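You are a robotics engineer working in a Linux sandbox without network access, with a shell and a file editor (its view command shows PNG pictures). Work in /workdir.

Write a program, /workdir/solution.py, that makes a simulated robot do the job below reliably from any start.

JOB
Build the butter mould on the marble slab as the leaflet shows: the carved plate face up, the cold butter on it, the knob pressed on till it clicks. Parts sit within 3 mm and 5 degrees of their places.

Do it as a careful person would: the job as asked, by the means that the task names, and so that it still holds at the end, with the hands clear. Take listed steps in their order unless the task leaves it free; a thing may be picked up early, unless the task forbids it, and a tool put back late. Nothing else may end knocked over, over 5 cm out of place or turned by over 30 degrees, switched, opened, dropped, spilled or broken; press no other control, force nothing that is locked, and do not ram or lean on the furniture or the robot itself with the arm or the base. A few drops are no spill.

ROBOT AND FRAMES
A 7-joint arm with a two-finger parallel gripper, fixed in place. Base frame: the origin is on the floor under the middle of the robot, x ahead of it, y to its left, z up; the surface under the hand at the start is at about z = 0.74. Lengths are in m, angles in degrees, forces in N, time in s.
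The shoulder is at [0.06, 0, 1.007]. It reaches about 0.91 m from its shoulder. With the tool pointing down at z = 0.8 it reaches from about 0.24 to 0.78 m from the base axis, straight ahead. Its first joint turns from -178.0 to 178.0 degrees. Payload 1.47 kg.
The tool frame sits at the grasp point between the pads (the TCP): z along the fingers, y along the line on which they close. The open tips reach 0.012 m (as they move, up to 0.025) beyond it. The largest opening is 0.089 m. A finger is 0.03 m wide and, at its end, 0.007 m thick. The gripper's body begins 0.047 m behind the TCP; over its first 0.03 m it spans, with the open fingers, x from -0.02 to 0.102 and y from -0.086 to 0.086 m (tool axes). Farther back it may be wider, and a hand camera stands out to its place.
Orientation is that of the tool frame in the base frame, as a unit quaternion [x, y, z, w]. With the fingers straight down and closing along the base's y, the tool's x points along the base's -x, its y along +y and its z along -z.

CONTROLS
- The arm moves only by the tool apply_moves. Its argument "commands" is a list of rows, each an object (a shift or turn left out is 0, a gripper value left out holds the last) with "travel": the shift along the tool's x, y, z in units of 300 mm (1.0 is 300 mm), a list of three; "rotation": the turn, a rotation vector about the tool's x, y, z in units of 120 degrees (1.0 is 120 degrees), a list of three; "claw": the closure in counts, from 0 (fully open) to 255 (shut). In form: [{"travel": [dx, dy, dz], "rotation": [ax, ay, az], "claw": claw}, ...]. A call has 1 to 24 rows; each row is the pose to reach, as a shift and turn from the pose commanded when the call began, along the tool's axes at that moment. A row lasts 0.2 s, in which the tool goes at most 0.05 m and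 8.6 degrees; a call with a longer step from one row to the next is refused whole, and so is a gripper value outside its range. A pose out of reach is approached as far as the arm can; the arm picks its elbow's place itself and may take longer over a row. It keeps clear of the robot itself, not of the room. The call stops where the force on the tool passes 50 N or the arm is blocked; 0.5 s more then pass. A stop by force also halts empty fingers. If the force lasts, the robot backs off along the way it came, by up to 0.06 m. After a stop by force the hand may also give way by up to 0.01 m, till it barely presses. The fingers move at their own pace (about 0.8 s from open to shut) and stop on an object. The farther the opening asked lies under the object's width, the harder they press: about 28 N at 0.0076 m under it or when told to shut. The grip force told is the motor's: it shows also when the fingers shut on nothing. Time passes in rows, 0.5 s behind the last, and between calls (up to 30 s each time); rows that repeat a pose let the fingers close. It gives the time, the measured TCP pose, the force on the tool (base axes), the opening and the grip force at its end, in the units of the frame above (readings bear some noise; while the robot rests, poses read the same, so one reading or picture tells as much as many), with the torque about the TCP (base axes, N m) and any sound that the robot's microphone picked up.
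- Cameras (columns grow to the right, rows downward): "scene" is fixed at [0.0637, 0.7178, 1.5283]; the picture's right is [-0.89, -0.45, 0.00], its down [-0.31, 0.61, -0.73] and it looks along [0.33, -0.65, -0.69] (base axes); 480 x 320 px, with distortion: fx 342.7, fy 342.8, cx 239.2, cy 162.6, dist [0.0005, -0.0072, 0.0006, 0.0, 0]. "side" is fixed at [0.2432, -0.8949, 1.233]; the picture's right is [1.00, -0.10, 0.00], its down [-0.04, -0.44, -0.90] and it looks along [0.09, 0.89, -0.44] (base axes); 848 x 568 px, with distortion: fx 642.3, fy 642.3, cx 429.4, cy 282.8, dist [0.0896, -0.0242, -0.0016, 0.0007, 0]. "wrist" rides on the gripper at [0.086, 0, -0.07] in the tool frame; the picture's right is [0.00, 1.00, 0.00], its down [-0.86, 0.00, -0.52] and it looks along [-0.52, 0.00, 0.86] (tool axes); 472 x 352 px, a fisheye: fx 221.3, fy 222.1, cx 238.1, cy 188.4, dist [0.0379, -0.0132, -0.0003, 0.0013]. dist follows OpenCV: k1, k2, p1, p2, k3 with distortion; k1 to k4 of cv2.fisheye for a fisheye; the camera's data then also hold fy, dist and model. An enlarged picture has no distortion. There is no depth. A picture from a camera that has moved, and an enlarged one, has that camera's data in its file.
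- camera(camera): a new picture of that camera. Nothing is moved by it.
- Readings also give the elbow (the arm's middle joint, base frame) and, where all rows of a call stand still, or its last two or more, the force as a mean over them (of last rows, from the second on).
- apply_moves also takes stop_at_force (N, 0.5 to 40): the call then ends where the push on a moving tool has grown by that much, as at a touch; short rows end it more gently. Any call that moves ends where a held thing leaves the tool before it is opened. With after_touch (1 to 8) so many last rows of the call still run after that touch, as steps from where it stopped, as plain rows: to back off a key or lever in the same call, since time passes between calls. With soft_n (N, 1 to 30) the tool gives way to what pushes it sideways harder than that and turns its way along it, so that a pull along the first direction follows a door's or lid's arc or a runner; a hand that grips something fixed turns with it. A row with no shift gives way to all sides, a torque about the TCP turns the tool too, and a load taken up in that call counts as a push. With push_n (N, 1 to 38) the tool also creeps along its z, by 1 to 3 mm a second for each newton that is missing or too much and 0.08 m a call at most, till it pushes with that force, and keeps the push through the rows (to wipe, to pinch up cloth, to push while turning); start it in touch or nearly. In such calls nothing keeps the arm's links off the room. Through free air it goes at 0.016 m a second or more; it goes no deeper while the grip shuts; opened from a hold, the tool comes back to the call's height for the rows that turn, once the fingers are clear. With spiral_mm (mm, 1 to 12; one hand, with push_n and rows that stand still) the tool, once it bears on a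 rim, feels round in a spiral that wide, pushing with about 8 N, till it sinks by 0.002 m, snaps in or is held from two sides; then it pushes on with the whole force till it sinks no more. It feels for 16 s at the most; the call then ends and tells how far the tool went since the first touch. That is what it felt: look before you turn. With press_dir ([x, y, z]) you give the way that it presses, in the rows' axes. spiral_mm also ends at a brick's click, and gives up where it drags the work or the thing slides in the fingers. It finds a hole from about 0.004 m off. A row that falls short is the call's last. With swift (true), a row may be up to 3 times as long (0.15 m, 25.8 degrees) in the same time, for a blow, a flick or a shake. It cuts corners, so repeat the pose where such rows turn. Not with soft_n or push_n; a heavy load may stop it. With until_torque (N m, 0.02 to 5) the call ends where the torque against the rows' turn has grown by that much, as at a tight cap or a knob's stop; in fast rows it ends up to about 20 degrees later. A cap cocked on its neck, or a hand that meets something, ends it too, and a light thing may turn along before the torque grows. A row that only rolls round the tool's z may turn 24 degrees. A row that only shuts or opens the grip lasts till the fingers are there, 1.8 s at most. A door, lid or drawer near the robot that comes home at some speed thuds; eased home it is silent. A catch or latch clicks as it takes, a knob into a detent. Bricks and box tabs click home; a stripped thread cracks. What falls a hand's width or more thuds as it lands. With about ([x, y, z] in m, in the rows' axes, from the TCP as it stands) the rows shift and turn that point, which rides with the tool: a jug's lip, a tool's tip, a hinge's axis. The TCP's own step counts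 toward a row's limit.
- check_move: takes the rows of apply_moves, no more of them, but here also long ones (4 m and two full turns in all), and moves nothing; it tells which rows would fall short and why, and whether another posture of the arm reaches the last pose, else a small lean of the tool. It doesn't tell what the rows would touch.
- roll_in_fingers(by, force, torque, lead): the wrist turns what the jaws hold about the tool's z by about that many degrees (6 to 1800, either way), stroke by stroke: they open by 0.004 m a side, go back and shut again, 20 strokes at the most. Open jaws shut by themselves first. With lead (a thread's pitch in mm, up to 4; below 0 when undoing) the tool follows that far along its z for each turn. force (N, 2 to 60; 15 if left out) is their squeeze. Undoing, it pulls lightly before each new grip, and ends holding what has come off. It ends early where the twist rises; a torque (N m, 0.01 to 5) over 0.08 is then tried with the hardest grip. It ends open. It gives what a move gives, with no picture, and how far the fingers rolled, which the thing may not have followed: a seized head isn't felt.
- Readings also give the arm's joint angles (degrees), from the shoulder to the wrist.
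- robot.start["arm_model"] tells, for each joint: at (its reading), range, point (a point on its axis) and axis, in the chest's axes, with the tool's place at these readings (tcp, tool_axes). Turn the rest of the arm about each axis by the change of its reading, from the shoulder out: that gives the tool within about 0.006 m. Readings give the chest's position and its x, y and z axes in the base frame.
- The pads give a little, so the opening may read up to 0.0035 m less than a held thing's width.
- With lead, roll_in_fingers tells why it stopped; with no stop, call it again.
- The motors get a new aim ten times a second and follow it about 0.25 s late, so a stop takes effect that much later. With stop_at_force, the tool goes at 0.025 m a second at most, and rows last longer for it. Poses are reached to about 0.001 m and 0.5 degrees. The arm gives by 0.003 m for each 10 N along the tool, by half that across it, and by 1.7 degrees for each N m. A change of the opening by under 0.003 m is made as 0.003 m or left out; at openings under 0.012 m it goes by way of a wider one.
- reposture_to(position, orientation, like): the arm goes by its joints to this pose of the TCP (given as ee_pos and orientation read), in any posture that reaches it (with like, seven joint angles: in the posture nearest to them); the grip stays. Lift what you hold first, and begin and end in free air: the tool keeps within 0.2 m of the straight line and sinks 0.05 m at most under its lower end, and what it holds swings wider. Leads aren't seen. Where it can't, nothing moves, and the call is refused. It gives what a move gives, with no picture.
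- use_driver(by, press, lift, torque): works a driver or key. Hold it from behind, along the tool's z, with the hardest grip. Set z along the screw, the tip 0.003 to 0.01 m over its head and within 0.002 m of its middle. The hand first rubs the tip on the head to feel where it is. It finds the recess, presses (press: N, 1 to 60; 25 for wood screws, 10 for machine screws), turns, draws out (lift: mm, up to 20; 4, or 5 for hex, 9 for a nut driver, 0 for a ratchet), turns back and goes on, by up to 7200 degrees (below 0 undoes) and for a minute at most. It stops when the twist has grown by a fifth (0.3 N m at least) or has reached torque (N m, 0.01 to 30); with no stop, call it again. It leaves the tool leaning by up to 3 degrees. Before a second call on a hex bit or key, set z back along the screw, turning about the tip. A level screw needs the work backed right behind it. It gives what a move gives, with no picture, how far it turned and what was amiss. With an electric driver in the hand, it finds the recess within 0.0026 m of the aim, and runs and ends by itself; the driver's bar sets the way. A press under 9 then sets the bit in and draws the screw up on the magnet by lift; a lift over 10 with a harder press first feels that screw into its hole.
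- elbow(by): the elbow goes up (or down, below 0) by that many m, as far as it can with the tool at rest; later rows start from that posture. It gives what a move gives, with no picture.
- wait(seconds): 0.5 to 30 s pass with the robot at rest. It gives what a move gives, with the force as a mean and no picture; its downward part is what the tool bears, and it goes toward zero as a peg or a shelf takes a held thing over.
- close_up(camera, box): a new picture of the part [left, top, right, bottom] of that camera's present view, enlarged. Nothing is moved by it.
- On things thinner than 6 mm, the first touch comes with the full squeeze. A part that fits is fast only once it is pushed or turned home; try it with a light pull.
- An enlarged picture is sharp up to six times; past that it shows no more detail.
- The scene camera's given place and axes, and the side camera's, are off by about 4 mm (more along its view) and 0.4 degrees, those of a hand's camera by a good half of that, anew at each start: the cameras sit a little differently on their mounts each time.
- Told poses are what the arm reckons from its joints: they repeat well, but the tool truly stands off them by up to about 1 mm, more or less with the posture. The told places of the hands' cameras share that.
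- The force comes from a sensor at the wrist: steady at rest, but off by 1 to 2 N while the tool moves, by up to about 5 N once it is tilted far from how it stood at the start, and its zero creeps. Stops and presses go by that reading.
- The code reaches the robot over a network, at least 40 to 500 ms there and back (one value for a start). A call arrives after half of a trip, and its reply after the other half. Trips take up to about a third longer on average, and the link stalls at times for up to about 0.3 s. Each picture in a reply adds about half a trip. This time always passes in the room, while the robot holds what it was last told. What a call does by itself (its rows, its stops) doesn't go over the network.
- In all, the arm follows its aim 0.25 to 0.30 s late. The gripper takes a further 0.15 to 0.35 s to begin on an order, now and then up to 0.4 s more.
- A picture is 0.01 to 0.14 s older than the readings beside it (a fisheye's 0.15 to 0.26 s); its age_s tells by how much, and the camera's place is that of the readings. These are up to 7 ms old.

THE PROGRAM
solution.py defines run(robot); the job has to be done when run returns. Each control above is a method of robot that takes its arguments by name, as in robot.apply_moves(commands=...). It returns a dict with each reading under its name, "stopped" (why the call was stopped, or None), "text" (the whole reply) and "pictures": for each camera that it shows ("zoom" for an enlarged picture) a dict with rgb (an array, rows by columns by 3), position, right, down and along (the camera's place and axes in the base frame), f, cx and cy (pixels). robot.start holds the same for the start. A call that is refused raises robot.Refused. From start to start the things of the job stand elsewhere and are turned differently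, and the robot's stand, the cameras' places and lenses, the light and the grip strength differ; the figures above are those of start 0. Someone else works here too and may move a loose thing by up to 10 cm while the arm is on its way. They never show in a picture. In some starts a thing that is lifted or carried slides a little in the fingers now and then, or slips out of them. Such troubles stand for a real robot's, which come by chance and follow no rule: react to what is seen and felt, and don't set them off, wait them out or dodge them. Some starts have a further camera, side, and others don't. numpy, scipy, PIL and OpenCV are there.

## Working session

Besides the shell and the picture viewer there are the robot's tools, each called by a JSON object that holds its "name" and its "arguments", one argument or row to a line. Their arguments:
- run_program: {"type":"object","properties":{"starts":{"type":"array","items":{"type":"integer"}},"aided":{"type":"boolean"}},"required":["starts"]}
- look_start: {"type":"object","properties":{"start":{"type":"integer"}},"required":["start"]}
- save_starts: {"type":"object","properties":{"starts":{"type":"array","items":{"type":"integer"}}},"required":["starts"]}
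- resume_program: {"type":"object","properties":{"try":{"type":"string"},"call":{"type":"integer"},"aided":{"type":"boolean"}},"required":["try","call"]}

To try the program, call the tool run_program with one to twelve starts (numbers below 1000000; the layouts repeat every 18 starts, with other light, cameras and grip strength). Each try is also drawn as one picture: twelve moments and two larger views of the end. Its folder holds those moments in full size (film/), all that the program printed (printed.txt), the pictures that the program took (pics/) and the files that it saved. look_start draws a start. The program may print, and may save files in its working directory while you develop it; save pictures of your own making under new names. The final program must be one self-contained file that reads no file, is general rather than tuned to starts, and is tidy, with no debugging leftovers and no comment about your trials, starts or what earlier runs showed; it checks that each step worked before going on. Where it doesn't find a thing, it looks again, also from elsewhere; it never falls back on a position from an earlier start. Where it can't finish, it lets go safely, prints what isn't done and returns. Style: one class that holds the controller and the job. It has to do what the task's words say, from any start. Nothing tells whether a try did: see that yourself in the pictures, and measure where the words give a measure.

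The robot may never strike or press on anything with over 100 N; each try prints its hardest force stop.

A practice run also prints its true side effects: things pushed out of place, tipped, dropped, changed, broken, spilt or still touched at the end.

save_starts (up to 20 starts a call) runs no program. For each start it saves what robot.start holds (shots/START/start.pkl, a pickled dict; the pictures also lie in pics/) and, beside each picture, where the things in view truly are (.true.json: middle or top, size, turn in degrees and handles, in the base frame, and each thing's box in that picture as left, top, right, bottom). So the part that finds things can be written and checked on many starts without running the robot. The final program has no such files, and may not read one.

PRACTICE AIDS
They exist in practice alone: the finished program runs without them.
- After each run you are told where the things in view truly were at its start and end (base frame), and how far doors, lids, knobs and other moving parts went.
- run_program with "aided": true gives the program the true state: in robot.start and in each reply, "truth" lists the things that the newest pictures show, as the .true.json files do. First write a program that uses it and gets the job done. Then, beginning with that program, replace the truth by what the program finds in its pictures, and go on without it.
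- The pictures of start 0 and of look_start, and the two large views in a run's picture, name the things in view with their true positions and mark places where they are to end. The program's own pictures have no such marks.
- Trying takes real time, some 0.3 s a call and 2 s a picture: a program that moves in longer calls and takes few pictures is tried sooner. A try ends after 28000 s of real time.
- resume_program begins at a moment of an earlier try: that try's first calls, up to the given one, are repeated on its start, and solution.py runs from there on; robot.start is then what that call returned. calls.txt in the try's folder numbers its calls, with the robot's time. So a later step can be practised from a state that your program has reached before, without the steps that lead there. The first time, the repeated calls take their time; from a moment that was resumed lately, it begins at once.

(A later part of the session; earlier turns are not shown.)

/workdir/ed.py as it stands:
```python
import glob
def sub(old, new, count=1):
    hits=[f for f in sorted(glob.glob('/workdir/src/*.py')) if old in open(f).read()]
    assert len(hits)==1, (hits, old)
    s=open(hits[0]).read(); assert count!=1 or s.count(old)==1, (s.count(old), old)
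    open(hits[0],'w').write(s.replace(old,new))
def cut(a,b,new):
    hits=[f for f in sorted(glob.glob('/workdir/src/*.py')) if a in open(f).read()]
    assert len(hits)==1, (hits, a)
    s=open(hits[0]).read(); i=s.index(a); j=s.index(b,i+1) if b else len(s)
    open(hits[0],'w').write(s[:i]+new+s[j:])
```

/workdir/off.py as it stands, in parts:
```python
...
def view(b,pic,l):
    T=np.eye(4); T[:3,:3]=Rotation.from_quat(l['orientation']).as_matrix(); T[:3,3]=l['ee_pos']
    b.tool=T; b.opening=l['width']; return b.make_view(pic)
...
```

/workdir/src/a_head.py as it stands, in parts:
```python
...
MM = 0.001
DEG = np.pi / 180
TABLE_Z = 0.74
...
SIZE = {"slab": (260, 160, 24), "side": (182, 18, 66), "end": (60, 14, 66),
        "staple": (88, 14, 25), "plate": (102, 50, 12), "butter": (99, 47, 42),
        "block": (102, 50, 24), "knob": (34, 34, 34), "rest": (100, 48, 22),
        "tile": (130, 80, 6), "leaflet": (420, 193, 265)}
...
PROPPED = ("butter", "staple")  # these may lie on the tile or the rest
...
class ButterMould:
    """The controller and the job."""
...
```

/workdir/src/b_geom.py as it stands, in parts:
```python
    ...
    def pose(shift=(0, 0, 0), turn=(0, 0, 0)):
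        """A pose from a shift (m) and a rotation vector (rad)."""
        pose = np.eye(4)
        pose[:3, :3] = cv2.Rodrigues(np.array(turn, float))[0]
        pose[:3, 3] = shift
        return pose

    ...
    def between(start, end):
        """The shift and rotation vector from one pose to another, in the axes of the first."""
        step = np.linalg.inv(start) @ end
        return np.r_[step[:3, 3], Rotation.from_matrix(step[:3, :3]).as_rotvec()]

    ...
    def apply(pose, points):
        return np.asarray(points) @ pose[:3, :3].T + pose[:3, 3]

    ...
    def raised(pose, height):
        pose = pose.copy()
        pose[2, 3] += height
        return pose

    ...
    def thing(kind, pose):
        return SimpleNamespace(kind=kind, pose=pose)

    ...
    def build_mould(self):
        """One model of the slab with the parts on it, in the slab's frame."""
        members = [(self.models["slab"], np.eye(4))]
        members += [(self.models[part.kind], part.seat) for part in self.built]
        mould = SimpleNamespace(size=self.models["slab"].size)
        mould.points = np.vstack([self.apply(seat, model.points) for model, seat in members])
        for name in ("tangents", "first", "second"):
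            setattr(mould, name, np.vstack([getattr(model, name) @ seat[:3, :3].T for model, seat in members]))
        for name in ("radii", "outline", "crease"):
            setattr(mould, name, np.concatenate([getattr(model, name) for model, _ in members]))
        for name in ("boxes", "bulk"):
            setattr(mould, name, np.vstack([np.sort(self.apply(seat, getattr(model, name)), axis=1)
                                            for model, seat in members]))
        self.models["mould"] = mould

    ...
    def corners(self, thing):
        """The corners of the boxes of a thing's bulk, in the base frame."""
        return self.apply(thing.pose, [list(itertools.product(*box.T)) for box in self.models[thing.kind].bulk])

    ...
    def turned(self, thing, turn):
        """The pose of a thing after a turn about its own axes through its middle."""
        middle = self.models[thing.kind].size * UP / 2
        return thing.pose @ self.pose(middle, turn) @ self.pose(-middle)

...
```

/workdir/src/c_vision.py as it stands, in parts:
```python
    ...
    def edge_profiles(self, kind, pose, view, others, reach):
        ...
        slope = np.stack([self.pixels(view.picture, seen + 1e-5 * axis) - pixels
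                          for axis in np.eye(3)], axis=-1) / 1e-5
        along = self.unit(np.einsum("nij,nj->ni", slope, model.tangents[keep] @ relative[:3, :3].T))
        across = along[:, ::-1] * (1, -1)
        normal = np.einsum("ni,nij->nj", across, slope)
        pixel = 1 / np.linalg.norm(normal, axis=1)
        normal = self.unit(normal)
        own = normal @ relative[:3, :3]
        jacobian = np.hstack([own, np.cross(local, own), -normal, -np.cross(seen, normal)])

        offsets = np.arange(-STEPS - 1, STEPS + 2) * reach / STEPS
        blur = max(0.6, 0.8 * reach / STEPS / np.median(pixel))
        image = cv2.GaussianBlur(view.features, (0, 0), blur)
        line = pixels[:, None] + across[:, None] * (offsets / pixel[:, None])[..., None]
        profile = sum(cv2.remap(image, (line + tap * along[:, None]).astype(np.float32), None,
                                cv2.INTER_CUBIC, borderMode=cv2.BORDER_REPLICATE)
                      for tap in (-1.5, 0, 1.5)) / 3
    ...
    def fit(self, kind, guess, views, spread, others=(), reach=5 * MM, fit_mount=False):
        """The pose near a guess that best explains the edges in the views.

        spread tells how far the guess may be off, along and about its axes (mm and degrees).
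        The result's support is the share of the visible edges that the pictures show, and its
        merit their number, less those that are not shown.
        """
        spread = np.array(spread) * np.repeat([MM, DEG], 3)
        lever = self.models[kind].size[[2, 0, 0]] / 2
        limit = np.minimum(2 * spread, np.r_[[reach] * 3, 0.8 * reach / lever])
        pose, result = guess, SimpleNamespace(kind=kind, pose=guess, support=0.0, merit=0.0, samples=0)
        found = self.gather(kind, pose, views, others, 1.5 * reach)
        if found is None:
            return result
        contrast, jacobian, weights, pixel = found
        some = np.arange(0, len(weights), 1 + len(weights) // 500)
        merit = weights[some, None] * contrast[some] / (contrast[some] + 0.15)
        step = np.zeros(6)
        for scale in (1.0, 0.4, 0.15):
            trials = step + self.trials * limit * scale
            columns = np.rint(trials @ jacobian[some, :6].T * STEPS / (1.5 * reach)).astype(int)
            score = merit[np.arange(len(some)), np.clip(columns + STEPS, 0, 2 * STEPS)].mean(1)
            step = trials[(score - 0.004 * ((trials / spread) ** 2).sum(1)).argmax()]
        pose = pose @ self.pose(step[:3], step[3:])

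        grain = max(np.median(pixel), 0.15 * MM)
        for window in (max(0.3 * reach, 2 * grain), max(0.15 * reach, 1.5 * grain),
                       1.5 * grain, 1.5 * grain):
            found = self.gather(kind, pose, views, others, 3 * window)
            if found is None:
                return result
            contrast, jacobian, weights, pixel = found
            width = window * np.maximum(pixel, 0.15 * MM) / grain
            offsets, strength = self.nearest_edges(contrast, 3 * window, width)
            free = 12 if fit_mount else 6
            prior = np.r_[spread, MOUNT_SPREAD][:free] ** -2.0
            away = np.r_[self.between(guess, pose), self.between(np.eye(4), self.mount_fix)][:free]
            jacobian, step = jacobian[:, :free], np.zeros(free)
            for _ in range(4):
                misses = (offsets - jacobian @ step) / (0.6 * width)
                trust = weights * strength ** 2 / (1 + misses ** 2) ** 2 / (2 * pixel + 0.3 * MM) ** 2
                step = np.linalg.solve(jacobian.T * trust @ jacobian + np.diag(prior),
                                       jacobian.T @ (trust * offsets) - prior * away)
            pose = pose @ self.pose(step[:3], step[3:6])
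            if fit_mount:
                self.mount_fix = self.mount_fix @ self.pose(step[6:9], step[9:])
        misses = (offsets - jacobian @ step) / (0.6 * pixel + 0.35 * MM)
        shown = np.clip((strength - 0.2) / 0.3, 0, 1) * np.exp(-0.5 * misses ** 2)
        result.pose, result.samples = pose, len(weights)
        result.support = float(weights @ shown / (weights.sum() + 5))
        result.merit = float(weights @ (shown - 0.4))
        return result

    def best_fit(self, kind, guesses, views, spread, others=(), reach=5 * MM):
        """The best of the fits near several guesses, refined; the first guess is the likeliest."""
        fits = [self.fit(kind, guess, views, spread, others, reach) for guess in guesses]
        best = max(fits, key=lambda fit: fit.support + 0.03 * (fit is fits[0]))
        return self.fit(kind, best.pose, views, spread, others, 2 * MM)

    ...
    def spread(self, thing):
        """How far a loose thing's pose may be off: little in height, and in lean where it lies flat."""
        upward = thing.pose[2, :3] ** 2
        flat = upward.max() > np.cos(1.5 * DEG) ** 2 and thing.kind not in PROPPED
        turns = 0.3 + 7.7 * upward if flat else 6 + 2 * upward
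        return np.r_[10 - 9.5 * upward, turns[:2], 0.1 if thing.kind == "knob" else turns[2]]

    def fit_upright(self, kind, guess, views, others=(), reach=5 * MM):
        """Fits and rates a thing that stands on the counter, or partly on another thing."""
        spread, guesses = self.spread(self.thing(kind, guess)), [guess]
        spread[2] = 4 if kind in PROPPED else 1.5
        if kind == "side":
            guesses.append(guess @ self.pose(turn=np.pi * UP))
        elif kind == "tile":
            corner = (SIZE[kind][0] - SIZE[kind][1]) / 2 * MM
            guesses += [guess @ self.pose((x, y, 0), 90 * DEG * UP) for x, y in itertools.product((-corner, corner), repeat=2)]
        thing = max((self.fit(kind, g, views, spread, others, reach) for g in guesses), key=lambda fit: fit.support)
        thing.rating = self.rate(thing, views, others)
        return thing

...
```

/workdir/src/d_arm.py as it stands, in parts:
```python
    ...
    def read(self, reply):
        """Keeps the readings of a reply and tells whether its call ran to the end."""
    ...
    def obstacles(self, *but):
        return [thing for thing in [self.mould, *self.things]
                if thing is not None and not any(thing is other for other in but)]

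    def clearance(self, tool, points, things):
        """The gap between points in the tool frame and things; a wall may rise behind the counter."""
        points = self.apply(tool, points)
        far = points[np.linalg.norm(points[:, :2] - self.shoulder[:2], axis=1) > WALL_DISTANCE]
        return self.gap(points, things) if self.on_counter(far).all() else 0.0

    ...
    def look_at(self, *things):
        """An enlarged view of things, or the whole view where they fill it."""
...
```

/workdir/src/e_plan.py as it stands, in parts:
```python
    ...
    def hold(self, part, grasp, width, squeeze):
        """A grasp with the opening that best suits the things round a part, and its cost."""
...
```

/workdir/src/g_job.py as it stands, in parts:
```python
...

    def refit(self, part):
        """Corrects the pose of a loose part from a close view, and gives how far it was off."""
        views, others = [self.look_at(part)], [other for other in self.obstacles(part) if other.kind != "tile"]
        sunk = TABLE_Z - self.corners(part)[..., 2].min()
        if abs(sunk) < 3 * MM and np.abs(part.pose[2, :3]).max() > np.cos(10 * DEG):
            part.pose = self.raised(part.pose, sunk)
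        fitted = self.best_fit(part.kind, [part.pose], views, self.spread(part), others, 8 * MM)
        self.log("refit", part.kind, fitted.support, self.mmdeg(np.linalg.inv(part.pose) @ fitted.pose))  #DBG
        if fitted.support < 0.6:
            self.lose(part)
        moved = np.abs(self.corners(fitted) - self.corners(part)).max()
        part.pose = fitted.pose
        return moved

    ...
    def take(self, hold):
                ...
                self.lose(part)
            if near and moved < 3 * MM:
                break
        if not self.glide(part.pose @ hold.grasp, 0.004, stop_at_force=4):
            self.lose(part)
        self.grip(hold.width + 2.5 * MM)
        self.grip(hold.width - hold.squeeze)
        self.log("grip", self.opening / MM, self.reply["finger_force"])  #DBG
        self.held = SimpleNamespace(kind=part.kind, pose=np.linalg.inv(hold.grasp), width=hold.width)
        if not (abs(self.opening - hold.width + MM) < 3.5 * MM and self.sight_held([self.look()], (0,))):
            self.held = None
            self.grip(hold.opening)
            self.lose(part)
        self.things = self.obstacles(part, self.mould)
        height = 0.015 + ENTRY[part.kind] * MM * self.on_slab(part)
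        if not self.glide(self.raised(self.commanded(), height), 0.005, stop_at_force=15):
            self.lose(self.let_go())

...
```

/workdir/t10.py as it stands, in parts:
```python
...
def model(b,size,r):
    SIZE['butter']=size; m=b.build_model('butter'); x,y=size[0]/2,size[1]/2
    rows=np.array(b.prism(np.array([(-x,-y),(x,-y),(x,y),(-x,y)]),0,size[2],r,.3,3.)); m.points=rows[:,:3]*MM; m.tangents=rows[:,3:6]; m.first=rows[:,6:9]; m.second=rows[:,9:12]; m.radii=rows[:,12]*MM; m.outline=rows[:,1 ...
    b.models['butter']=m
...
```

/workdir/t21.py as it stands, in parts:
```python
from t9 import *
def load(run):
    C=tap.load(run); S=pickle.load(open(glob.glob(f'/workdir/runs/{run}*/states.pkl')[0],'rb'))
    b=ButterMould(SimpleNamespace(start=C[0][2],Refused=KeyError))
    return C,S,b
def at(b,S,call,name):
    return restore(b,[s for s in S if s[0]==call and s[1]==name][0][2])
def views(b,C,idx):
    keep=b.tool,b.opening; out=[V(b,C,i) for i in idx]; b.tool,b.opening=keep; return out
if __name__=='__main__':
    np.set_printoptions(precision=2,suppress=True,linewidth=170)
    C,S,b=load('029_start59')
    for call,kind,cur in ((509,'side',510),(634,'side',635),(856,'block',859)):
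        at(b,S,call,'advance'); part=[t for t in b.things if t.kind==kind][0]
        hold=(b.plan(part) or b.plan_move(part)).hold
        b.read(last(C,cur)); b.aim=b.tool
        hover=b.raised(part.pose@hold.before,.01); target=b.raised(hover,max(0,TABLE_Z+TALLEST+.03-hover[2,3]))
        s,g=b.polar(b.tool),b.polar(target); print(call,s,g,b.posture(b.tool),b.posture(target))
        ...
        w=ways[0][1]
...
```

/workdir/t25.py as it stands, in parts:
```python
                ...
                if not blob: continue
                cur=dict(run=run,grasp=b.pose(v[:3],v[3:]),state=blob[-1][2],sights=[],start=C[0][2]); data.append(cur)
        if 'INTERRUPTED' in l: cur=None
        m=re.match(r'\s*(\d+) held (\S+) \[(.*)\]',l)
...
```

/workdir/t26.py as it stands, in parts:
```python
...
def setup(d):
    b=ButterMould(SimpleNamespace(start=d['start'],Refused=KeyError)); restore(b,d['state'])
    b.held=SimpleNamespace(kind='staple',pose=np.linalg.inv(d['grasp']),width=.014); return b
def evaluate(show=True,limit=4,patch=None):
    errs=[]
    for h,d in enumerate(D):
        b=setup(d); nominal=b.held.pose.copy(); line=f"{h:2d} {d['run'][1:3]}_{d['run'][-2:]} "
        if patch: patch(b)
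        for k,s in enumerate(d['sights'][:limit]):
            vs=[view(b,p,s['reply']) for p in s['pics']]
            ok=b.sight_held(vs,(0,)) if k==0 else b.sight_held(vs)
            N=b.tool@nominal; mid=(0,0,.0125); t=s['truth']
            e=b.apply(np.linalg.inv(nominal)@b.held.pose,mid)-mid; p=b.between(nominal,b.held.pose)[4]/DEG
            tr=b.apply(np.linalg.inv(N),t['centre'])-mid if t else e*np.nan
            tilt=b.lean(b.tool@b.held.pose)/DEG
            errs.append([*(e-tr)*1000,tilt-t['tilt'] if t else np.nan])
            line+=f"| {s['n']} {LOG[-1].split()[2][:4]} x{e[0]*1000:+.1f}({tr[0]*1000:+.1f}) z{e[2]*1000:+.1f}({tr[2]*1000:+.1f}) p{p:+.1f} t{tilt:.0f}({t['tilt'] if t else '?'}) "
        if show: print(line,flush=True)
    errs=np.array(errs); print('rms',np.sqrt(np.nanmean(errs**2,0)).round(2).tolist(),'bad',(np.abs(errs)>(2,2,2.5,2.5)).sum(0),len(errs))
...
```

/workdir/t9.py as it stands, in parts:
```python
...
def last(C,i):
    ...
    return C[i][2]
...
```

```bash
cd /workdir && cat src/d_arm.py
```

```text
    # ------------------------------------------------------------------ the arm

    def read(self, reply):
        """Keeps the readings of a reply and tells whether its call ran to the end."""
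        self.reply, self.opening = reply, reply["width"]
        self.tool = self.pose(reply["ee_pos"], Rotation.from_quat(reply["orientation"]).as_rotvec())
        self.clicked |= any(sound in str(reply.get("heard")) for sound in ("snap", "click"))
        if self.held is not None and (reply["finger_force"] < 1.0 or self.opening < self.held.width - 5 * MM):
            self.missing.append(self.thing(self.held.kind, self.tool @ self.held.pose))
            self.held = None
            raise InterruptedError(f"the {self.missing[-1].kind} slipped out of the fingers")
        return reply["stopped"] is None

    def commanded(self):
        """The pose that is commanded now. The joints stick, so the readings scatter about it."""
        step = self.between(self.aim, self.tool)
        if np.linalg.norm(step[:3]) > 2.5 * MM or np.linalg.norm(step[3:]) > 1.2 * DEG:
            return self.tool
        return self.aim @ self.pose(0.4 * step[:3], 0.4 * step[3:])

    def follow(self, poses, **options):
        """Takes the tool through poses that lie a row apart; False if it was stopped."""
        poses = [*poses, poses[-1]]
        for first in range(0, len(poses), 20):
            start, batch = self.commanded(), poses[first:first + 20]
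            steps = [self.between(start, pose) for pose in batch]
            rows = [{"travel": (step[:3] / 0.3).tolist(), "rotation": (step[3:] / (120 * DEG)).tolist()}
                    for step in steps]
            self.aim = batch[-1]
            if not self.read(self.robot.apply_moves(commands=rows, **options)):
                self.log("stopped", self.reply["stopped"][:50], self.reply["ee_pos"], self.reply["contact_force"])  #DBG
                self.aim = self.raised(self.aim, self.tool[2, 3] - self.aim[2, 3])
                return False
        return True

    def glide(self, target, pace=0.015, **options):
        """Moves the tool in a straight line, by pace (m) a row."""
        start = self.commanded()
        step = self.between(start, target)
        count = 1 + int(max(np.linalg.norm(step[:3]) / pace, np.linalg.norm(step[3:]) / (5 * DEG)))
        return self.follow([start @ self.pose(step[:3] * k / count, step[3:] * k / count)
                            for k in range(1, count + 1)], **options)

    def lift(self, height, pace=0.015):
        return self.glide(self.raised(self.commanded(), height), pace)

    def draw_back(self, distance):
        return self.glide(self.commanded() @ self.pose(-distance * UP), 0.008)

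    def grip(self, opening):
        claw = int(round(255 * np.clip(1 - opening / FULL_OPENING, 0, 1)))
        self.read(self.robot.apply_moves(commands=[{"claw": claw}] * 2))

    def polar(self, tool):
        """A tool pose as radius, azimuth, height, heading against the azimuth, and lean."""
        x, y = tool[:2, 3] - self.shoulder[:2]
        azimuth, heading = np.arctan2(y, x), self.yaw(tool) + np.pi
        lean = self.between(self.hand_pose(tool[:3, 3], heading), tool)[3:]
        return np.r_[np.hypot(x, y), azimuth, tool[2, 3], self.wrapped(heading - azimuth), lean]

    def from_polar(self, polar):
        radius, azimuth, height, heading = polar[:4]
        x, y = self.shoulder[:2] + radius * np.array([np.cos(azimuth), np.sin(azimuth)])
        return self.hand_pose((x, y, height), azimuth + heading) @ self.pose(turn=polar[4:])

    def posture(self, tool):
        """The joint angles (degrees) that reach a tool pose with the elbow on top, or None."""
        arm = self.robot.start["arm_model"]
        home = self.pose(arm["tcp"])
        home[:3, :3] = np.transpose(arm["tool_axes"])
        _, azimuth, _, heading = self.polar(tool)[:4] / DEG
        angles, free = np.array([azimuth, 10, 0, 110, 0, 60, -heading]), [0, 1, 3, 4, 5, 6]
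        for _ in range(30):
            chain, axes, points = self.pose(self.chest), [], []
            for axis, point, turn in zip(np.array(arm["axis"]), arm["point"], (angles - arm["at"]) * DEG):
                axes.append(chain[:3, :3] @ axis)
                points.append(self.apply(chain, point))
                chain = chain @ self.pose(point, axis * turn) @ self.pose(np.negative(point))
            reached = chain @ home
            error = self.between(reached, tool).reshape(2, 3) @ reached[:3, :3].T * [[1], [0.2]]
            if np.linalg.norm(error) < 0.5 * MM:
                low, high = np.transpose(arm["range"])
                plain_wrist = angles[5] > 12 and abs(angles[4]) < 80
                return angles if plain_wrist and ((angles > low + 5) & (angles < high - 5)).all() else None
            jacobian = np.hstack([np.cross(axes, reached[:3, 3] - points), 0.2 * np.array(axes)])[free].T
            step = jacobian.T @ np.linalg.solve(jacobian @ jacobian.T + 1e-4 * np.eye(6), error.ravel()) / DEG
            angles[free] += step * min(1, 20 / np.abs(step).max())
        return None

    def reachable(self, tool):
        """Whether the arm reaches a tool pose with something to spare."""
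        polar = self.polar(tool)
        polar[0] += 0.008 if polar[0] > 0.4 else -0.008
        return polar[0] > 0.17 and self.posture(self.from_polar(polar)) is not None

    # ------------------------------------------------------------------ ways through the air

    def obstacles(self, *but):
        return [thing for thing in [self.mould, *self.things]
                if thing is not None and not any(thing is other for other in but)]

    def clearance(self, tool, points, things):
        """The gap between points in the tool frame and things; a wall may rise behind the counter."""
        points = self.apply(tool, points)
        far = points[np.linalg.norm(points[:, :2] - self.shoulder[:2], axis=1) > WALL_DISTANCE]
        return self.gap(points, things) if self.on_counter(far).all() else 0.0

    @staticmethod
    def cells(points):
        return np.clip(np.asarray(points)[..., :2] / CELL + CELLS / 2, 0, CELLS - 1).astype(np.int32)

    def relief(self, things):
        """A map of how high things stand over the counter, by row y and column x."""
        heights = np.ones((CELLS, CELLS), np.float32)
        cv2.circle(heights, self.cells(self.shoulder).tolist(), int(WALL_DISTANCE / CELL), 0, -1)
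        cv2.fillConvexPoly(heights, self.cells(self.counter), 0)
        boxes = [box for thing in things for box in self.corners(thing)]
        for box in sorted(boxes, key=lambda box: box[:, 2].max()):
            cv2.fillConvexPoly(heights, cv2.convexHull(self.cells(box)), box[:, 2].max() - TABLE_Z)
        return heights

    @staticmethod
    def lengths(way, lever=0.1):
        """The distance along polar poses; a turn counts as the way of a point on a lever."""
        step = np.diff(way, axis=0)
        shift = np.linalg.norm([step[:, 0], way[1:, 0] * step[:, 1], step[:, 2]], axis=0)
        turn = np.abs(step[:, 1] + step[:, 3]) + np.linalg.norm(step[:, 4:], axis=1)
        return np.r_[0, np.cumsum(np.maximum(shift, lever * turn) + 1e-9)]

    def ways(self, *stops):
        """Costs and polar poses of bent ways by some polar poses, each as low as things allow."""
        start, goal = stops[0], stops[-1]
        heights = cv2.dilate(self.relief(self.obstacles()), cv2.getStructuringElement(cv2.MORPH_ELLIPSE, (7, 7)))
        fingers, body = self.hand_points(self.opening)
        points = np.vstack([fingers[::3], body[::2]])
        room = np.full(len(points), HAND_ROOM)
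        if self.held is None:
            heights = np.maximum(heights, TALLEST)
        else:
            load = self.apply(self.held.pose, self.skin(self.models[self.held.kind].bulk, 15 * MM))
            points, room = np.vstack([points, load]), np.r_[room, np.full(len(load), PART_ROOM)]
        marks = self.lengths(np.array(stops))
        span = marks[-1]
        share = np.linspace(0, 1, 12 + int(span / 0.012))[:, None]
        line = np.hstack([np.interp(share * span, marks, column) for column in np.transpose(stops)])
        bow, wave = np.sin(np.pi * share), np.sin(2 * np.pi * share)
        upright = self.hand_pose((0, 0, 0), 0)
        leaning = np.array([self.apply(upright @ self.pose(turn=polar[4:]), points) for polar in line])
        flat, needed = leaning[..., 0] + 1j * leaning[..., 1], TABLE_Z + room - leaning[..., 2]
        for number, bend in enumerate(self.trials[:40 if self.held is None else 160]):
            way, size = line.copy(), min(0.4 * span + 0.02, 0.2) * (0.4, 1.0)[number % 2]
            way[:, :2] += (bend[:2] * bow + 0.4 * bend[2:4] * wave) * (size, 2 * size)
            way[:, 3:4] += bend[4] * bow * (goal[3] - start[3]) / 3
            places = complex(*self.shoulder[:2]) + way[:, :1] * np.exp(1j * way[:, 1:2])
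            cells = self.cells((places + flat * np.exp(1j * (way[:, 1:2] + way[:, 3:4])))[..., None].view(float))
            least = np.maximum((heights[cells[..., 1], cells[..., 0]] + needed).max(1), min(start[2], goal[2]))
            least[[0, -1]] = np.maximum(least[[0, -1]], (start[2], goal[2]))
            way[:, 2] = 0
            marks = self.lengths(way)
            way[:, 2] = (least - 1.5 * np.maximum(np.abs(marks - marks[:, None]) - 0.015, 0)).max(1)
            toll = 1 + ((way[:, 2] + leaning[..., 2].min(1) - TABLE_Z) / 0.03) ** 2
            if self.held is not None:
                toll += 8 * ~self.on_counter(places.view(float), 0.07)
            if way[:, 0].min() > 0.17:
                yield np.diff(marks) @ toll[1:], way

    def route(self, target):
        """Tool poses, a row apart, that lead over and round all things to a target, or None.

        Where the arm can't follow a direct way, the hand is drawn in and set upright in between.
        """
        start, goal = self.polar(self.commanded()), self.polar(target)
        pace = 0.04 if self.held is None else 0.02
        upright = [np.r_[np.clip(polar[0], 0.3, 0.6), polar[1:4], 0, 0, 0] for polar in (start, goal)]
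        for _, way in itertools.chain.from_iterable(sorted(self.ways(start, *stops, goal), key=lambda way: way[0])[:40]
                                                    for stops in ([], upright)):
            if all(self.posture(self.from_polar(polar)) is not None for polar in [*way[::4], way[-1]]):
                poses = []
                for leg in (np.array([start, way[0]]), way, np.array([way[-1], goal])):
                    marks = self.lengths(leg, pace / (7 * DEG))
                    poses += [self.from_polar([np.interp(mark, marks, column) for column in leg.T])
                              for mark in np.linspace(0, marks[-1], 2 + int(marks[-1] / pace))[1:]]
                return poses
        return None

    def travel(self, target):
        """Takes the tool to a pose by a free way; False if there is none or it was stopped."""
        self.target, poses = target, self.route(target)
        if poses is None:
            self.log("no route", target[:3, 3])  #DBG
            return False
        if not self.follow(poses):
            return False
        if abs(self.reply["joint angles"][2]) > 40:
            self.read(self.robot.elbow(by=0.2))
            self.log("elbow", self.reply["joint angles"], self.reply["stopped"])  #DBG
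        return np.linalg.norm(self.tool[:3, 3] - target[:3, 3]) < 0.015

    def take_posture(self, target):
        """Rises well over all things and goes by the joints to a high pose, elbow on top."""
        polar = self.polar(self.tool)
        polar[[0, 2]] = min(polar[0], 0.55), max(polar[2], SURVEY_Z - 0.07)
        self.glide(self.from_polar(polar), 0.04)
        self.read(self.robot.reposture_to(
            position=target[:3, 3].tolist(), like=self.posture(target).tolist(),
            orientation=Rotation.from_matrix(target[:3, :3]).as_quat().tolist()))

    # ------------------------------------------------------------------ looking

    def look(self):
        return self.make_view(self.robot.camera(camera="wrist")["pictures"]["wrist"])

    def look_at(self, *things):
        """An enlarged view of things, or the whole view where they fill it."""
        points = np.vstack([self.apply(thing.pose, self.models[thing.kind].points) for thing in things])
        camera = self.tool @ self.mount @ self.mount_fix
        pixels = self.pixels(self.lens, self.apply(np.linalg.inv(camera), points))
        size = self.lens["rgb"].shape[1::-1]
        low, high = np.clip(pixels.min(0) - 14, 0, size), np.clip(pixels.max(0) + 14, 0, size)
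        if (high - low).max() > 0.65 * size[0] or (high - low).min() < 24:
            return self.look()
        box = [int(value) for value in (*low, *high)]
        return self.make_view(self.robot.close_up(camera="wrist", box=box)["pictures"]["zoom"])

    def viewpoint(self, point, distance, heading):
        """The tool pose, fingers down, from which the camera looks at a point."""
        tool = self.hand_pose((0, 0, 0), heading)
        tool[:3, 3] = point - self.apply(tool @ self.mount, (0, 0, distance))
        return tool

    def sweep(self, skew):
        """Views of the counter from two arcs high above it."""
        grid = self.grid(self.shoulder - 0.6, self.shoulder + 0.6, 0.02, 0.0).reshape(-1, 3)
        near = grid[self.on_counter(grid) & (np.linalg.norm((grid - self.shoulder)[:, :2], axis=1) < 0.6)]
        x, y, _ = near.mean(0) - self.shoulder
        spots = [(0.57, angle) for angle in range(-57, 58, 19)] + [(0.32, angle) for angle in range(56, -57, -28)]
        views = []
        for radius, angle in spots:
            camera = self.from_polar([radius, np.arctan2(y, x) + (angle + skew) * DEG, SURVEY_Z,
                                      (90 - 3 * skew) * DEG, 0, 12 * DEG, 0])
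            tool = camera @ self.pose(-self.mount[:3, 3])
            if not views:
                self.take_posture(tool)
            elif not self.travel(tool):
                continue
            views.append(self.look())
        return views

    def circle(self, point, headings, distance, subject=None):
        """Views of a point from several sides, enlarged on a subject if one is given."""
        azimuth, views = self.polar(self.pose(point))[1], []
        hand = np.vstack(self.hand_points(self.opening))
        for heading in headings if self.polar(self.tool)[3] > 0 else headings[::-1]:
            for farther, inward in sorted(itertools.product((0, 0.05, 0.1), (0, 0.04, 0.08, 0.12, 0.17, -0.05)),
                                          key=lambda change: np.abs(change).sum()):
                polar = self.polar(self.viewpoint(point, distance + farther, azimuth + heading * DEG))
                tool = self.from_polar(polar - (inward, 0, 0, 0, 0, 0, 0))
                if self.reachable(tool) and self.clearance(tool, hand, self.obstacles()) > 0.03 and self.travel(tool):
                    views.append(self.look() if subject is None else self.look_at(subject))
                    break
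        return views

    def calibrate(self, views):
        """Finds how the camera truly sits on its mount, from views all round the slab."""
        close = self.circle(self.apply(self.mould.pose, (0, 0, SIZE["slab"][2] * MM)), ALL_ROUND, 0.27, self.mould)
        for some, reach in ((views, 5 * MM), (views + close, 4 * MM), (views + close, 2 * MM), (views + close, 2 * MM)):
            level = self.pose((*self.mould.pose[:2, 3], TABLE_Z), (0, 0, self.yaw(self.mould.pose)))
            self.mould.pose = self.fit("mould", level, some, (10, 10, 0.3, 0.1, 0.1, 3), self.things,
                                       reach, fit_mount=True).pose
        self.log("calibrated", len(close), self.mmdeg(self.mount_fix), self.mmdeg(self.mould.pose))  #DBG

    def survey(self):
        """Finds the slab and all loose things; looks again from elsewhere while parts are missing."""
        self.counter = self.find_counter([self.make_view(picture) for picture in self.robot.start["pictures"].values()])
        views = []
        for skew in (0, 9, -9):
            views += self.sweep(skew)
            self.counter = self.find_counter(views)
            corners = self.counter.min(0), self.counter.max(0)
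            if self.mould is None:
                large = self.detect({"slab": 1, "leaflet": 1}, views, *corners)
                slabs = [thing for thing in large if thing.kind == "slab"]
                if not slabs:
                    continue
                self.things = [thing for thing in large if thing.kind == "leaflet"]
                self.build_mould()
                self.mould = self.thing("mould", slabs[0].pose)
                self.calibrate(views)
            leaflets = [thing for thing in self.things if thing.kind == "leaflet"]
            self.things = leaflets + self.detect(LOOSE, views, *corners, [self.mould, *leaflets])
            self.log("survey", *[f"{t.kind}:{t.rating:.2f}@{t.pose[0, 3]:.3f},{t.pose[1, 3]:.3f}" for t in self.things])  #DBG
            self.missing = [self.thing(kind, self.mould.pose) for kind in LOOSE if kind in ORDER
                            for _ in range(LOOSE[kind] - sum(thing.kind == kind for thing in self.things))]
            if not self.missing and all(thing.rating > SURE_RATING for thing in self.things if thing.kind in ORDER):
                return
        if self.mould is None:
            raise RuntimeError("the slab was not found")
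```

```bash
cd /workdir && cat > t27.py <<'E'
from t21 import *
import os
np.set_printoptions(precision=1,suppress=True,linewidth=170)
for d in sorted(glob.glob('runs/029_*')+glob.glob('runs/030_*')):
    run=os.path.basename(d); C=pickle.load(open(d+'/tap.pkl','rb')); S=pickle.load(open(d+'/states.pkl','rb'))
    st=pickle.loads([s for s in S if s[1]=='advance'][0][2]); n=[s for s in S if s[1]=='advance'][0][0]
    T={}
    for c in C[:n]:
        for t in c[2].get('truth',[]): T[(t['name'],round(t['centre'][0],2),round(t['centre'][1],2))]=t
    line=run
    for th in st['things']:
        if th.kind in('staple','butter'):
            mid=ButterMould.apply(th.pose,(0,0,SIZE[th.kind][2]/2000))
            t=min([t for t in T.values() if NAME[t['name']]==th.kind],key=lambda t:np.linalg.norm(t['centre']-mid))
            line+=f" | {th.kind[:3]} {(mid-t['centre'])*1000} p{np.degrees(np.arcsin(th.pose[2,0])):+.1f} r{np.degrees(np.arcsin(th.pose[2,1])):+.1f} ({t['tilt']})"
    print(line)
E
OMP_NUM_THREADS=1 python3 t27.py
```

```text
029_start54 | sta [-2.   0.6  1. ] p-0.2 r+0.4 (0) | sta [-2.7 -0.3 -1. ] p+0.1 r-0.8 (0) | but [-1.7  0.3  0. ] p+3.9 r+1.9 (5)
029_start55 | but [0.5 1.  0.2] p+0.4 r-0.2 (0) | sta [0.6 2.  2. ] p+0.5 r-5.0 (0) | sta [0.7 1.1 0.7] p+0.8 r-2.7 (0)
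029_start57 | sta [-1.8  1.4  0.5] p+0.2 r+1.2 (0) | but [-1.8  2.   1.3] p-1.6 r+4.0 (0) | sta [-1.3  1.9  1.3] p-5.4 r+3.9 (5)
029_start58 | sta [-1.2 -0.2  2. ] p+0.0 r+4.8 (0) | sta [-1.3  0.2  1.4] p+0.5 r-0.9 (0) | but [-1.2 -0.3  0.3] p-1.2 r-9.6 (9)
029_start59 | but [-1.3 -0.8  0.7] p-0.6 r-0.4 (0) | sta [-1.5 -0.6  1. ] p+5.3 r-2.8 (5) | sta [-0.8 -2.1  0.9] p+0.5 r-2.8 (0)
029_start60 | but [-1.6 -0.1  0.6] p-6.2 r+1.4 (6) | sta [-1.3 -2.1  1.3] p-0.7 r-4.9 (0) | sta [-1.3 -1.3  0.1] p+0.1 r-3.5 (0)
030_start59 | but [-1.2 -0.7  0.7] p-0.8 r-0.5 (0) | sta [-1.1 -0.6  1.2] p+5.0 r-3.9 (5) | sta [-0.8 -1.9  1. ] p+0.4 r-2.9 (0)
030_start61 | sta [ 0.7 -0.8  0.1] p-0.4 r+4.0 (0) | but [1.7 0.3 0.6] p+1.2 r-8.0 (8) | sta [1.4 0.8 1.3] p+7.1 r+2.5 (10)
030_start62 | sta [0.7 1.1 1.3] p-0.4 r+0.6 (0) | sta [-0.1  1.4  0.9] p-0.4 r+1.0 (0) | but [-0.5  1.  -1.2] p-0.6 r-0.2 (0)
030_start63 | but [-0.2  1.5 -0.1] p+4.1 r-1.7 (4) | sta [-0.6  1.3  0.9] p+0.5 r+2.9 (0) | sta [-0.2  1.2  0.7] p-0.5 r-4.4 (0)
030_start64 | sta [-0.1  2.   1. ] p+0.9 r+3.5 (0) | but [-0.7  2.  -0. ] p-1.3 r+0.1 (0) | sta [-0.7  3.5  3.2] p+2.2 r+3.4 (0)
030_start65 | but [-0.6  1.7  1.2] p-0.0 r-1.2 (0) | sta [-0.4  0.7 -0.1] p-0.3 r+0.8 (0) | sta [-0.1  0.5  0.5] p+0.7 r-3.4 (0)
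030_start66 | but [0.2 1.2 0.3] p-0.8 r-7.5 (7) | sta [-0.9  1.5  1. ] p+0.8 r-4.1 (0) | sta [-0.6  3.   2.1] p+0.3 r-2.2 (0)
030_start67 | sta [1.  0.1 0.5] p+0.1 r-2.5 (0) | but [ 0.8  0.5 -0.4] p-6.3 r-1.2 (6) | sta [1.  0.6 2. ] p-0.1 r-0.0 (0)
030_start68 | sta [-0.3  0.5  1.3] p-0.5 r+6.6 (0) | but [0.8 0.6 1. ] p-0.5 r+1.1 (0) | sta [ 0.6 -0.3  0.2] p+0.6 r+1.6 (0)
030_start69 | sta [-0.6  1.7  2.4] p-0.1 r+3.9 (0) | sta [-0.1 -0.  -1. ] p-0.6 r+0.4 (0) | but [-0.   0.5  1.5] p-6.9 r-0.5 (6)
030_start70 | but [ 1.4 -0.2  0.2] p+4.5 r-3.5 (6) | sta [ 0.9 -0.2 -0.7] p+0.1 r-1.3 (0) | sta [ 1.8 -0.4  1.6] p+0.3 r-6.1 (0)
030_start71 | sta [-1.2 -0.   0.9] p-0.6 r+3.5 (0) | sta [-0.3  0.   2.6] p+2.8 r+1.9 (0) | but [ 0.   0.5 -0.9] p-5.2 r-4.8 (6)
```

```bash
cd /workdir && cp -r src old/src_030 && python3 - <<'E'
s=open('t25.py').read()
s=s.replace("sights=[],start","sights=[],refits=[],start")
s=s.replace("        if 'INTERRUPTED' in l","""        m=re.match(r'\\s*(\\d+) refit staple',l)
        if m and cur is not None and not cur['sights']:
            n=int(m.group(1)); r=last(C,n); cur['refits'].append((list(C[n][2]['pictures'].values())[0],{k:r[k] for k in('orientation','ee_pos','width')}))
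        if 'INTERRUPTED' in l""")
open('t25.py','w').write(s)
E
OMP_NUM_THREADS=1 python3 t25.py
cat > e6.py <<'E'
from ed import *
# priors about the middle of the core
sub('''        jacobian = np.hstack([own, np.cross(local, own), -normal, -np.cross(seen, normal)])''',
    '''        jacobian = np.hstack([own, np.cross(local - model.core.mean(0), own), -normal, -np.cross(seen, normal)])''')
sub('''        spread tells how far the guess may be off, along and about its axes (mm and degrees).
''','''        spread tells how far the guess's core may be off, along and about its axes (mm and degrees).
''')
sub('''        spread = np.array(spread) * np.repeat([MM, DEG], 3)
        lever''','''        def moved(pose, step):
            return pose @ core @ self.pose(step[:3], step[3:6]) @ np.linalg.inv(core)

        spread, core = np.array(spread) * np.repeat([MM, DEG], 3), self.pose(self.models[kind].core.mean(0))
        lever''')
sub('''        pose = pose @ self.pose(step[:3], step[3:])

        grain''','''        pose = moved(pose, step)

        grain''')
sub('''np.r_[self.between(guess, pose), self''','''np.r_[self.between(guess @ core, pose @ core), self''')
sub('''            pose = pose @ self.pose(step[:3], step[3:6])
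            if fit_mount''','''            pose = moved(pose, step)
            if fit_mount''')
sub('''SimpleNamespace(size=self.models["slab"].size)''','''SimpleNamespace(size=self.models["slab"].size, core=self.models["slab"].core)''')
# levelling
sub('''        flat = upward.max() > np.cos(1.5 * DEG) ** 2 and thing.kind not in PROPPED
        turns = 0.3 + 7.7 * upward if flat else 6 + 2 * upward
''','''        turns = 0.3 + 7.7 * upward if upward.max() > np.cos(1.5 * DEG) ** 2 else 6 + 2 * upward
''')
sub('''        spread[2] = 4 if kind in PROPPED else 1.5
''','''        spread[2:5] = (4, 6, 6) if kind in PROPPED else (1.5, 0.3, 0.3)
''')
cut('''    def refit(self, part):''','''        fitted = self.best_fit(part.kind, [part.pose], views, self.spread''','''    def settle(self, part):
        """Rests a part's pose on the counter where it is nearly so, and flat if nothing props it."""
        def sunk():
            return TABLE_Z - self.corners(part)[..., 2].min()

        axis = np.abs(part.pose[2, :3]).argmax()
        if abs(sunk()) < 4 * MM and abs(part.pose[2, axis]) > np.cos(12 * DEG):
            skin = self.skin(self.models[part.kind].bulk, 5 * MM)
            if self.clearance(part.pose, skin, self.obstacles(part)) > 2 * MM:
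                part.pose = self.turned(part, np.cross(np.eye(3)[axis], part.pose[2, :3]) * np.sign(part.pose[2, axis]))
            part.pose = self.raised(part.pose, sunk())

    def refit(self, part):
        """Corrects the pose of a loose part from a close view, and gives how far it was off."""
        views, others = [self.look_at(part)], [other for other in self.obstacles(part) if other.kind != "tile"]
        self.settle(part)
''')
sub('''        self.held = SimpleNamespace(kind=part.kind, pose=np.linalg.inv(hold.grasp), width=hold.width)
''','''        off = self.between(self.tool, part.pose @ hold.grasp) * (1, 0, 1, 0, 1, 0)
        self.held = SimpleNamespace(kind=part.kind, width=hold.width,
                                    pose=self.pose(off[:3], off[3:]) @ np.linalg.inv(hold.grasp))
''')
E
python3 e6.py
python3 - <<'E'
s=open('/workdir/t26.py').read()
s=s.replace("""    b.held=SimpleNamespace(kind='staple',pose=np.linalg.inv(d['grasp']),width=.014); return b""",
"""    return b
def pick(b,d):
    s=d['sights'][0]; part=min([t for t in b.things if t.kind=='staple'],key=lambda t:np.linalg.norm(t.pose[:3,3]-s['reply']['ee_pos']))
    for p,r in d['refits']:
        v=view(b,p,r); b.look_at=lambda *a:v; b.refit(part)
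    view(b,s['pics'][0],s['reply']); off=b.between(b.tool,part.pose@d['grasp'])*(1,0,1,0,1,0)
    b.held=SimpleNamespace(kind='staple',pose=b.pose(off[:3],off[3:])@np.linalg.inv(d['grasp']),width=.014)""")
s=s.replace("nominal=b.held.pose.copy(); ","nominal=np.linalg.inv(d['grasp']); ").replace("        if patch: patch(b)\n","        if patch: patch(b)\n        try: pick(b,d)\n        except InterruptedError: print(line,'lost'); continue\n")
open('/workdir/t26.py','w').write(s)
E
cat > t28.py <<'E'
from t26 import *
def nofit(b):
    def sh(views,slides=None): b.log('held',1.0); return True
    b.sight_held=sh
evaluate(limit=1,patch=nofit)
E
OMP_NUM_THREADS=1 python3 t28.py
```

```text
40 139
 0 29_54 | 295 1 x-1.0(-2.0) z+0.9(+1.5) p+0.5 t1(0) 
 1 29_54 | 321 1 x+0.3(+1.9) z+0.8(+1.4) p-0.6 t1(1) 
 2 29_57 | 225 1 x+6.9(+6.3) z+7.5(+8.1) p-3.1 t0(1) 
 3 29_57 | 334 1 x-1.8(-1.9) z+1.9(+1.5) p+0.5 t0(0) 
 4 29_57 | 369 1 x-1.0(-1.9) z-1.6(+1.8) p-4.8 t2(5) 
 5 29_58 | 259 1 x+0.8(+1.4) z+1.1(+1.7) p-0.5 t5(5) 
 6 29_58 | 327 1 x-1.5(-6.8) z+2.9(+9.1) p+1.4 t3(0) 
 7 29_58 | 430 1 x+0.3(-1.6) z+0.2(-0.3) p-0.0 t0(0) 
 8 29_59 | 815 1 x-0.5(+0.3) z+1.0(+1.5) p+0.2 t5(6) 
 9 29_59 | 841 1 x+0.2(+1.2) z+0.2(+0.7) p-0.6 t1(0) 
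10 29_60 | 186 1 x+0.6(+1.6) z+0.6(+1.2) p-0.6 t2(2) 
11 29_60 | 211 1 x-0.4(+1.0) z+1.1(+1.7) p+0.5 t2(2) 
12 30_59 | 193 1 x-0.2(+0.7) z-0.1(+0.4) p+0.1 t5(6) 
13 30_59 | 218 1 x-0.2(+1.8) z-0.4(+0.1) p+0.1 t0(1) 
14 30_59 | 305 1 x-0.1(-1.1) z-0.5(+0.2) p+0.5 t0(1) 
15 30_61 | 242 1 x+0.6(+2.6) z-1.7(-1.0) p-2.1 t2(2) 
16 30_61 | 272 1 x-1.7(-0.3) z+2.3(+2.0) p+1.1 t6(6) 
17 30_62 | 294 1 x+0.7(-0.0) z-0.9(-0.3) p-1.6 t0(1) 
18 30_62 | 318 1 x+0.3(+0.0) z-0.3(-0.8) p-1.1 t0(0) 
19 30_63 | 218 1 x-0.7(-1.5) z-0.6(+0.0) p+0.6 t2(1) 
20 30_63 | 243 1 x+0.0(-0.9) z-0.2(+0.4) p+0.2 t2(2) 
21 30_64 | 193 1 x+0.4(-0.5) z-1.7(-1.1) p-3.8 t2(1) 
22 30_64 | 219 1 x-0.0(-0.7) z-1.1(-0.6) p-2.9 t3(2) 
23 30_65 | 197 1 x+0.0(-1.0) z-0.4(-0.8) p-0.1 t0(0) 
24 30_65 | 232 1 x+1.1(+0.6) z-0.9(-0.3) p+3.3 t0(1) 
25 30_66 | 194 1 x+0.9(-1.2) z-0.4(+0.2) p-0.4 t1(0) 
26 30_66 | 218 1 x-0.3(-0.1) z-0.3(+0.3) p-0.2 t2(2) 
27 30_67 | 220 1 x-0.2(-0.3) z-0.8(-0.3) p+0.1 t1(2) 
28 30_67 | 244 1 x-0.0(-1.4) z-1.1(-0.4) p+0.7 t2(1) 
29 30_67 | 335 1 x+0.4(+0.4) z-0.4(+0.3) p-0.9 t0(1) 
30 30_68 | 330 1 x+0.6(-0.2) z+0.1(+0.6) p-0.5 t3(3) 
31 30_68 | 397 1 x+0.2(+2.2) z-1.4(-0.6) p-2.1 t0(2) 
32 30_69 | 297 1 x+0.3(-0.6) z-0.3(+0.3) p-0.3 t2(2) 
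33 30_69 | 365 1 x-0.1(+0.4) z-0.4(+0.2) p+0.6 t1(1) 
34 30_69 | 444 1 x-0.6(-0.0) z+0.1(+0.7) p+0.7 t1(0) 
35 30_70 | 256 1 x+0.3(-0.9) z-0.2(+0.3) p+0.7 t6(7) 
36 30_70 | 290 1 x-0.0(-0.5) z+0.3(+0.8) p-0.0 t0(0) 
37 30_71 | 235 1 x+0.0(+1.8) z-1.0(-0.3) p-2.0 t2(1) 
38 30_71 | 259 1 x+0.2(+1.1) z-0.9(-0.2) p-1.3 t3(3) 
39 30_71 | 342 1 x-0.0(-0.9) z-0.9(-0.3) p+0.9 t0(1) 
rms [1.39, 0.48, 1.26, 1.02] bad [3 0 2 2] 40
```

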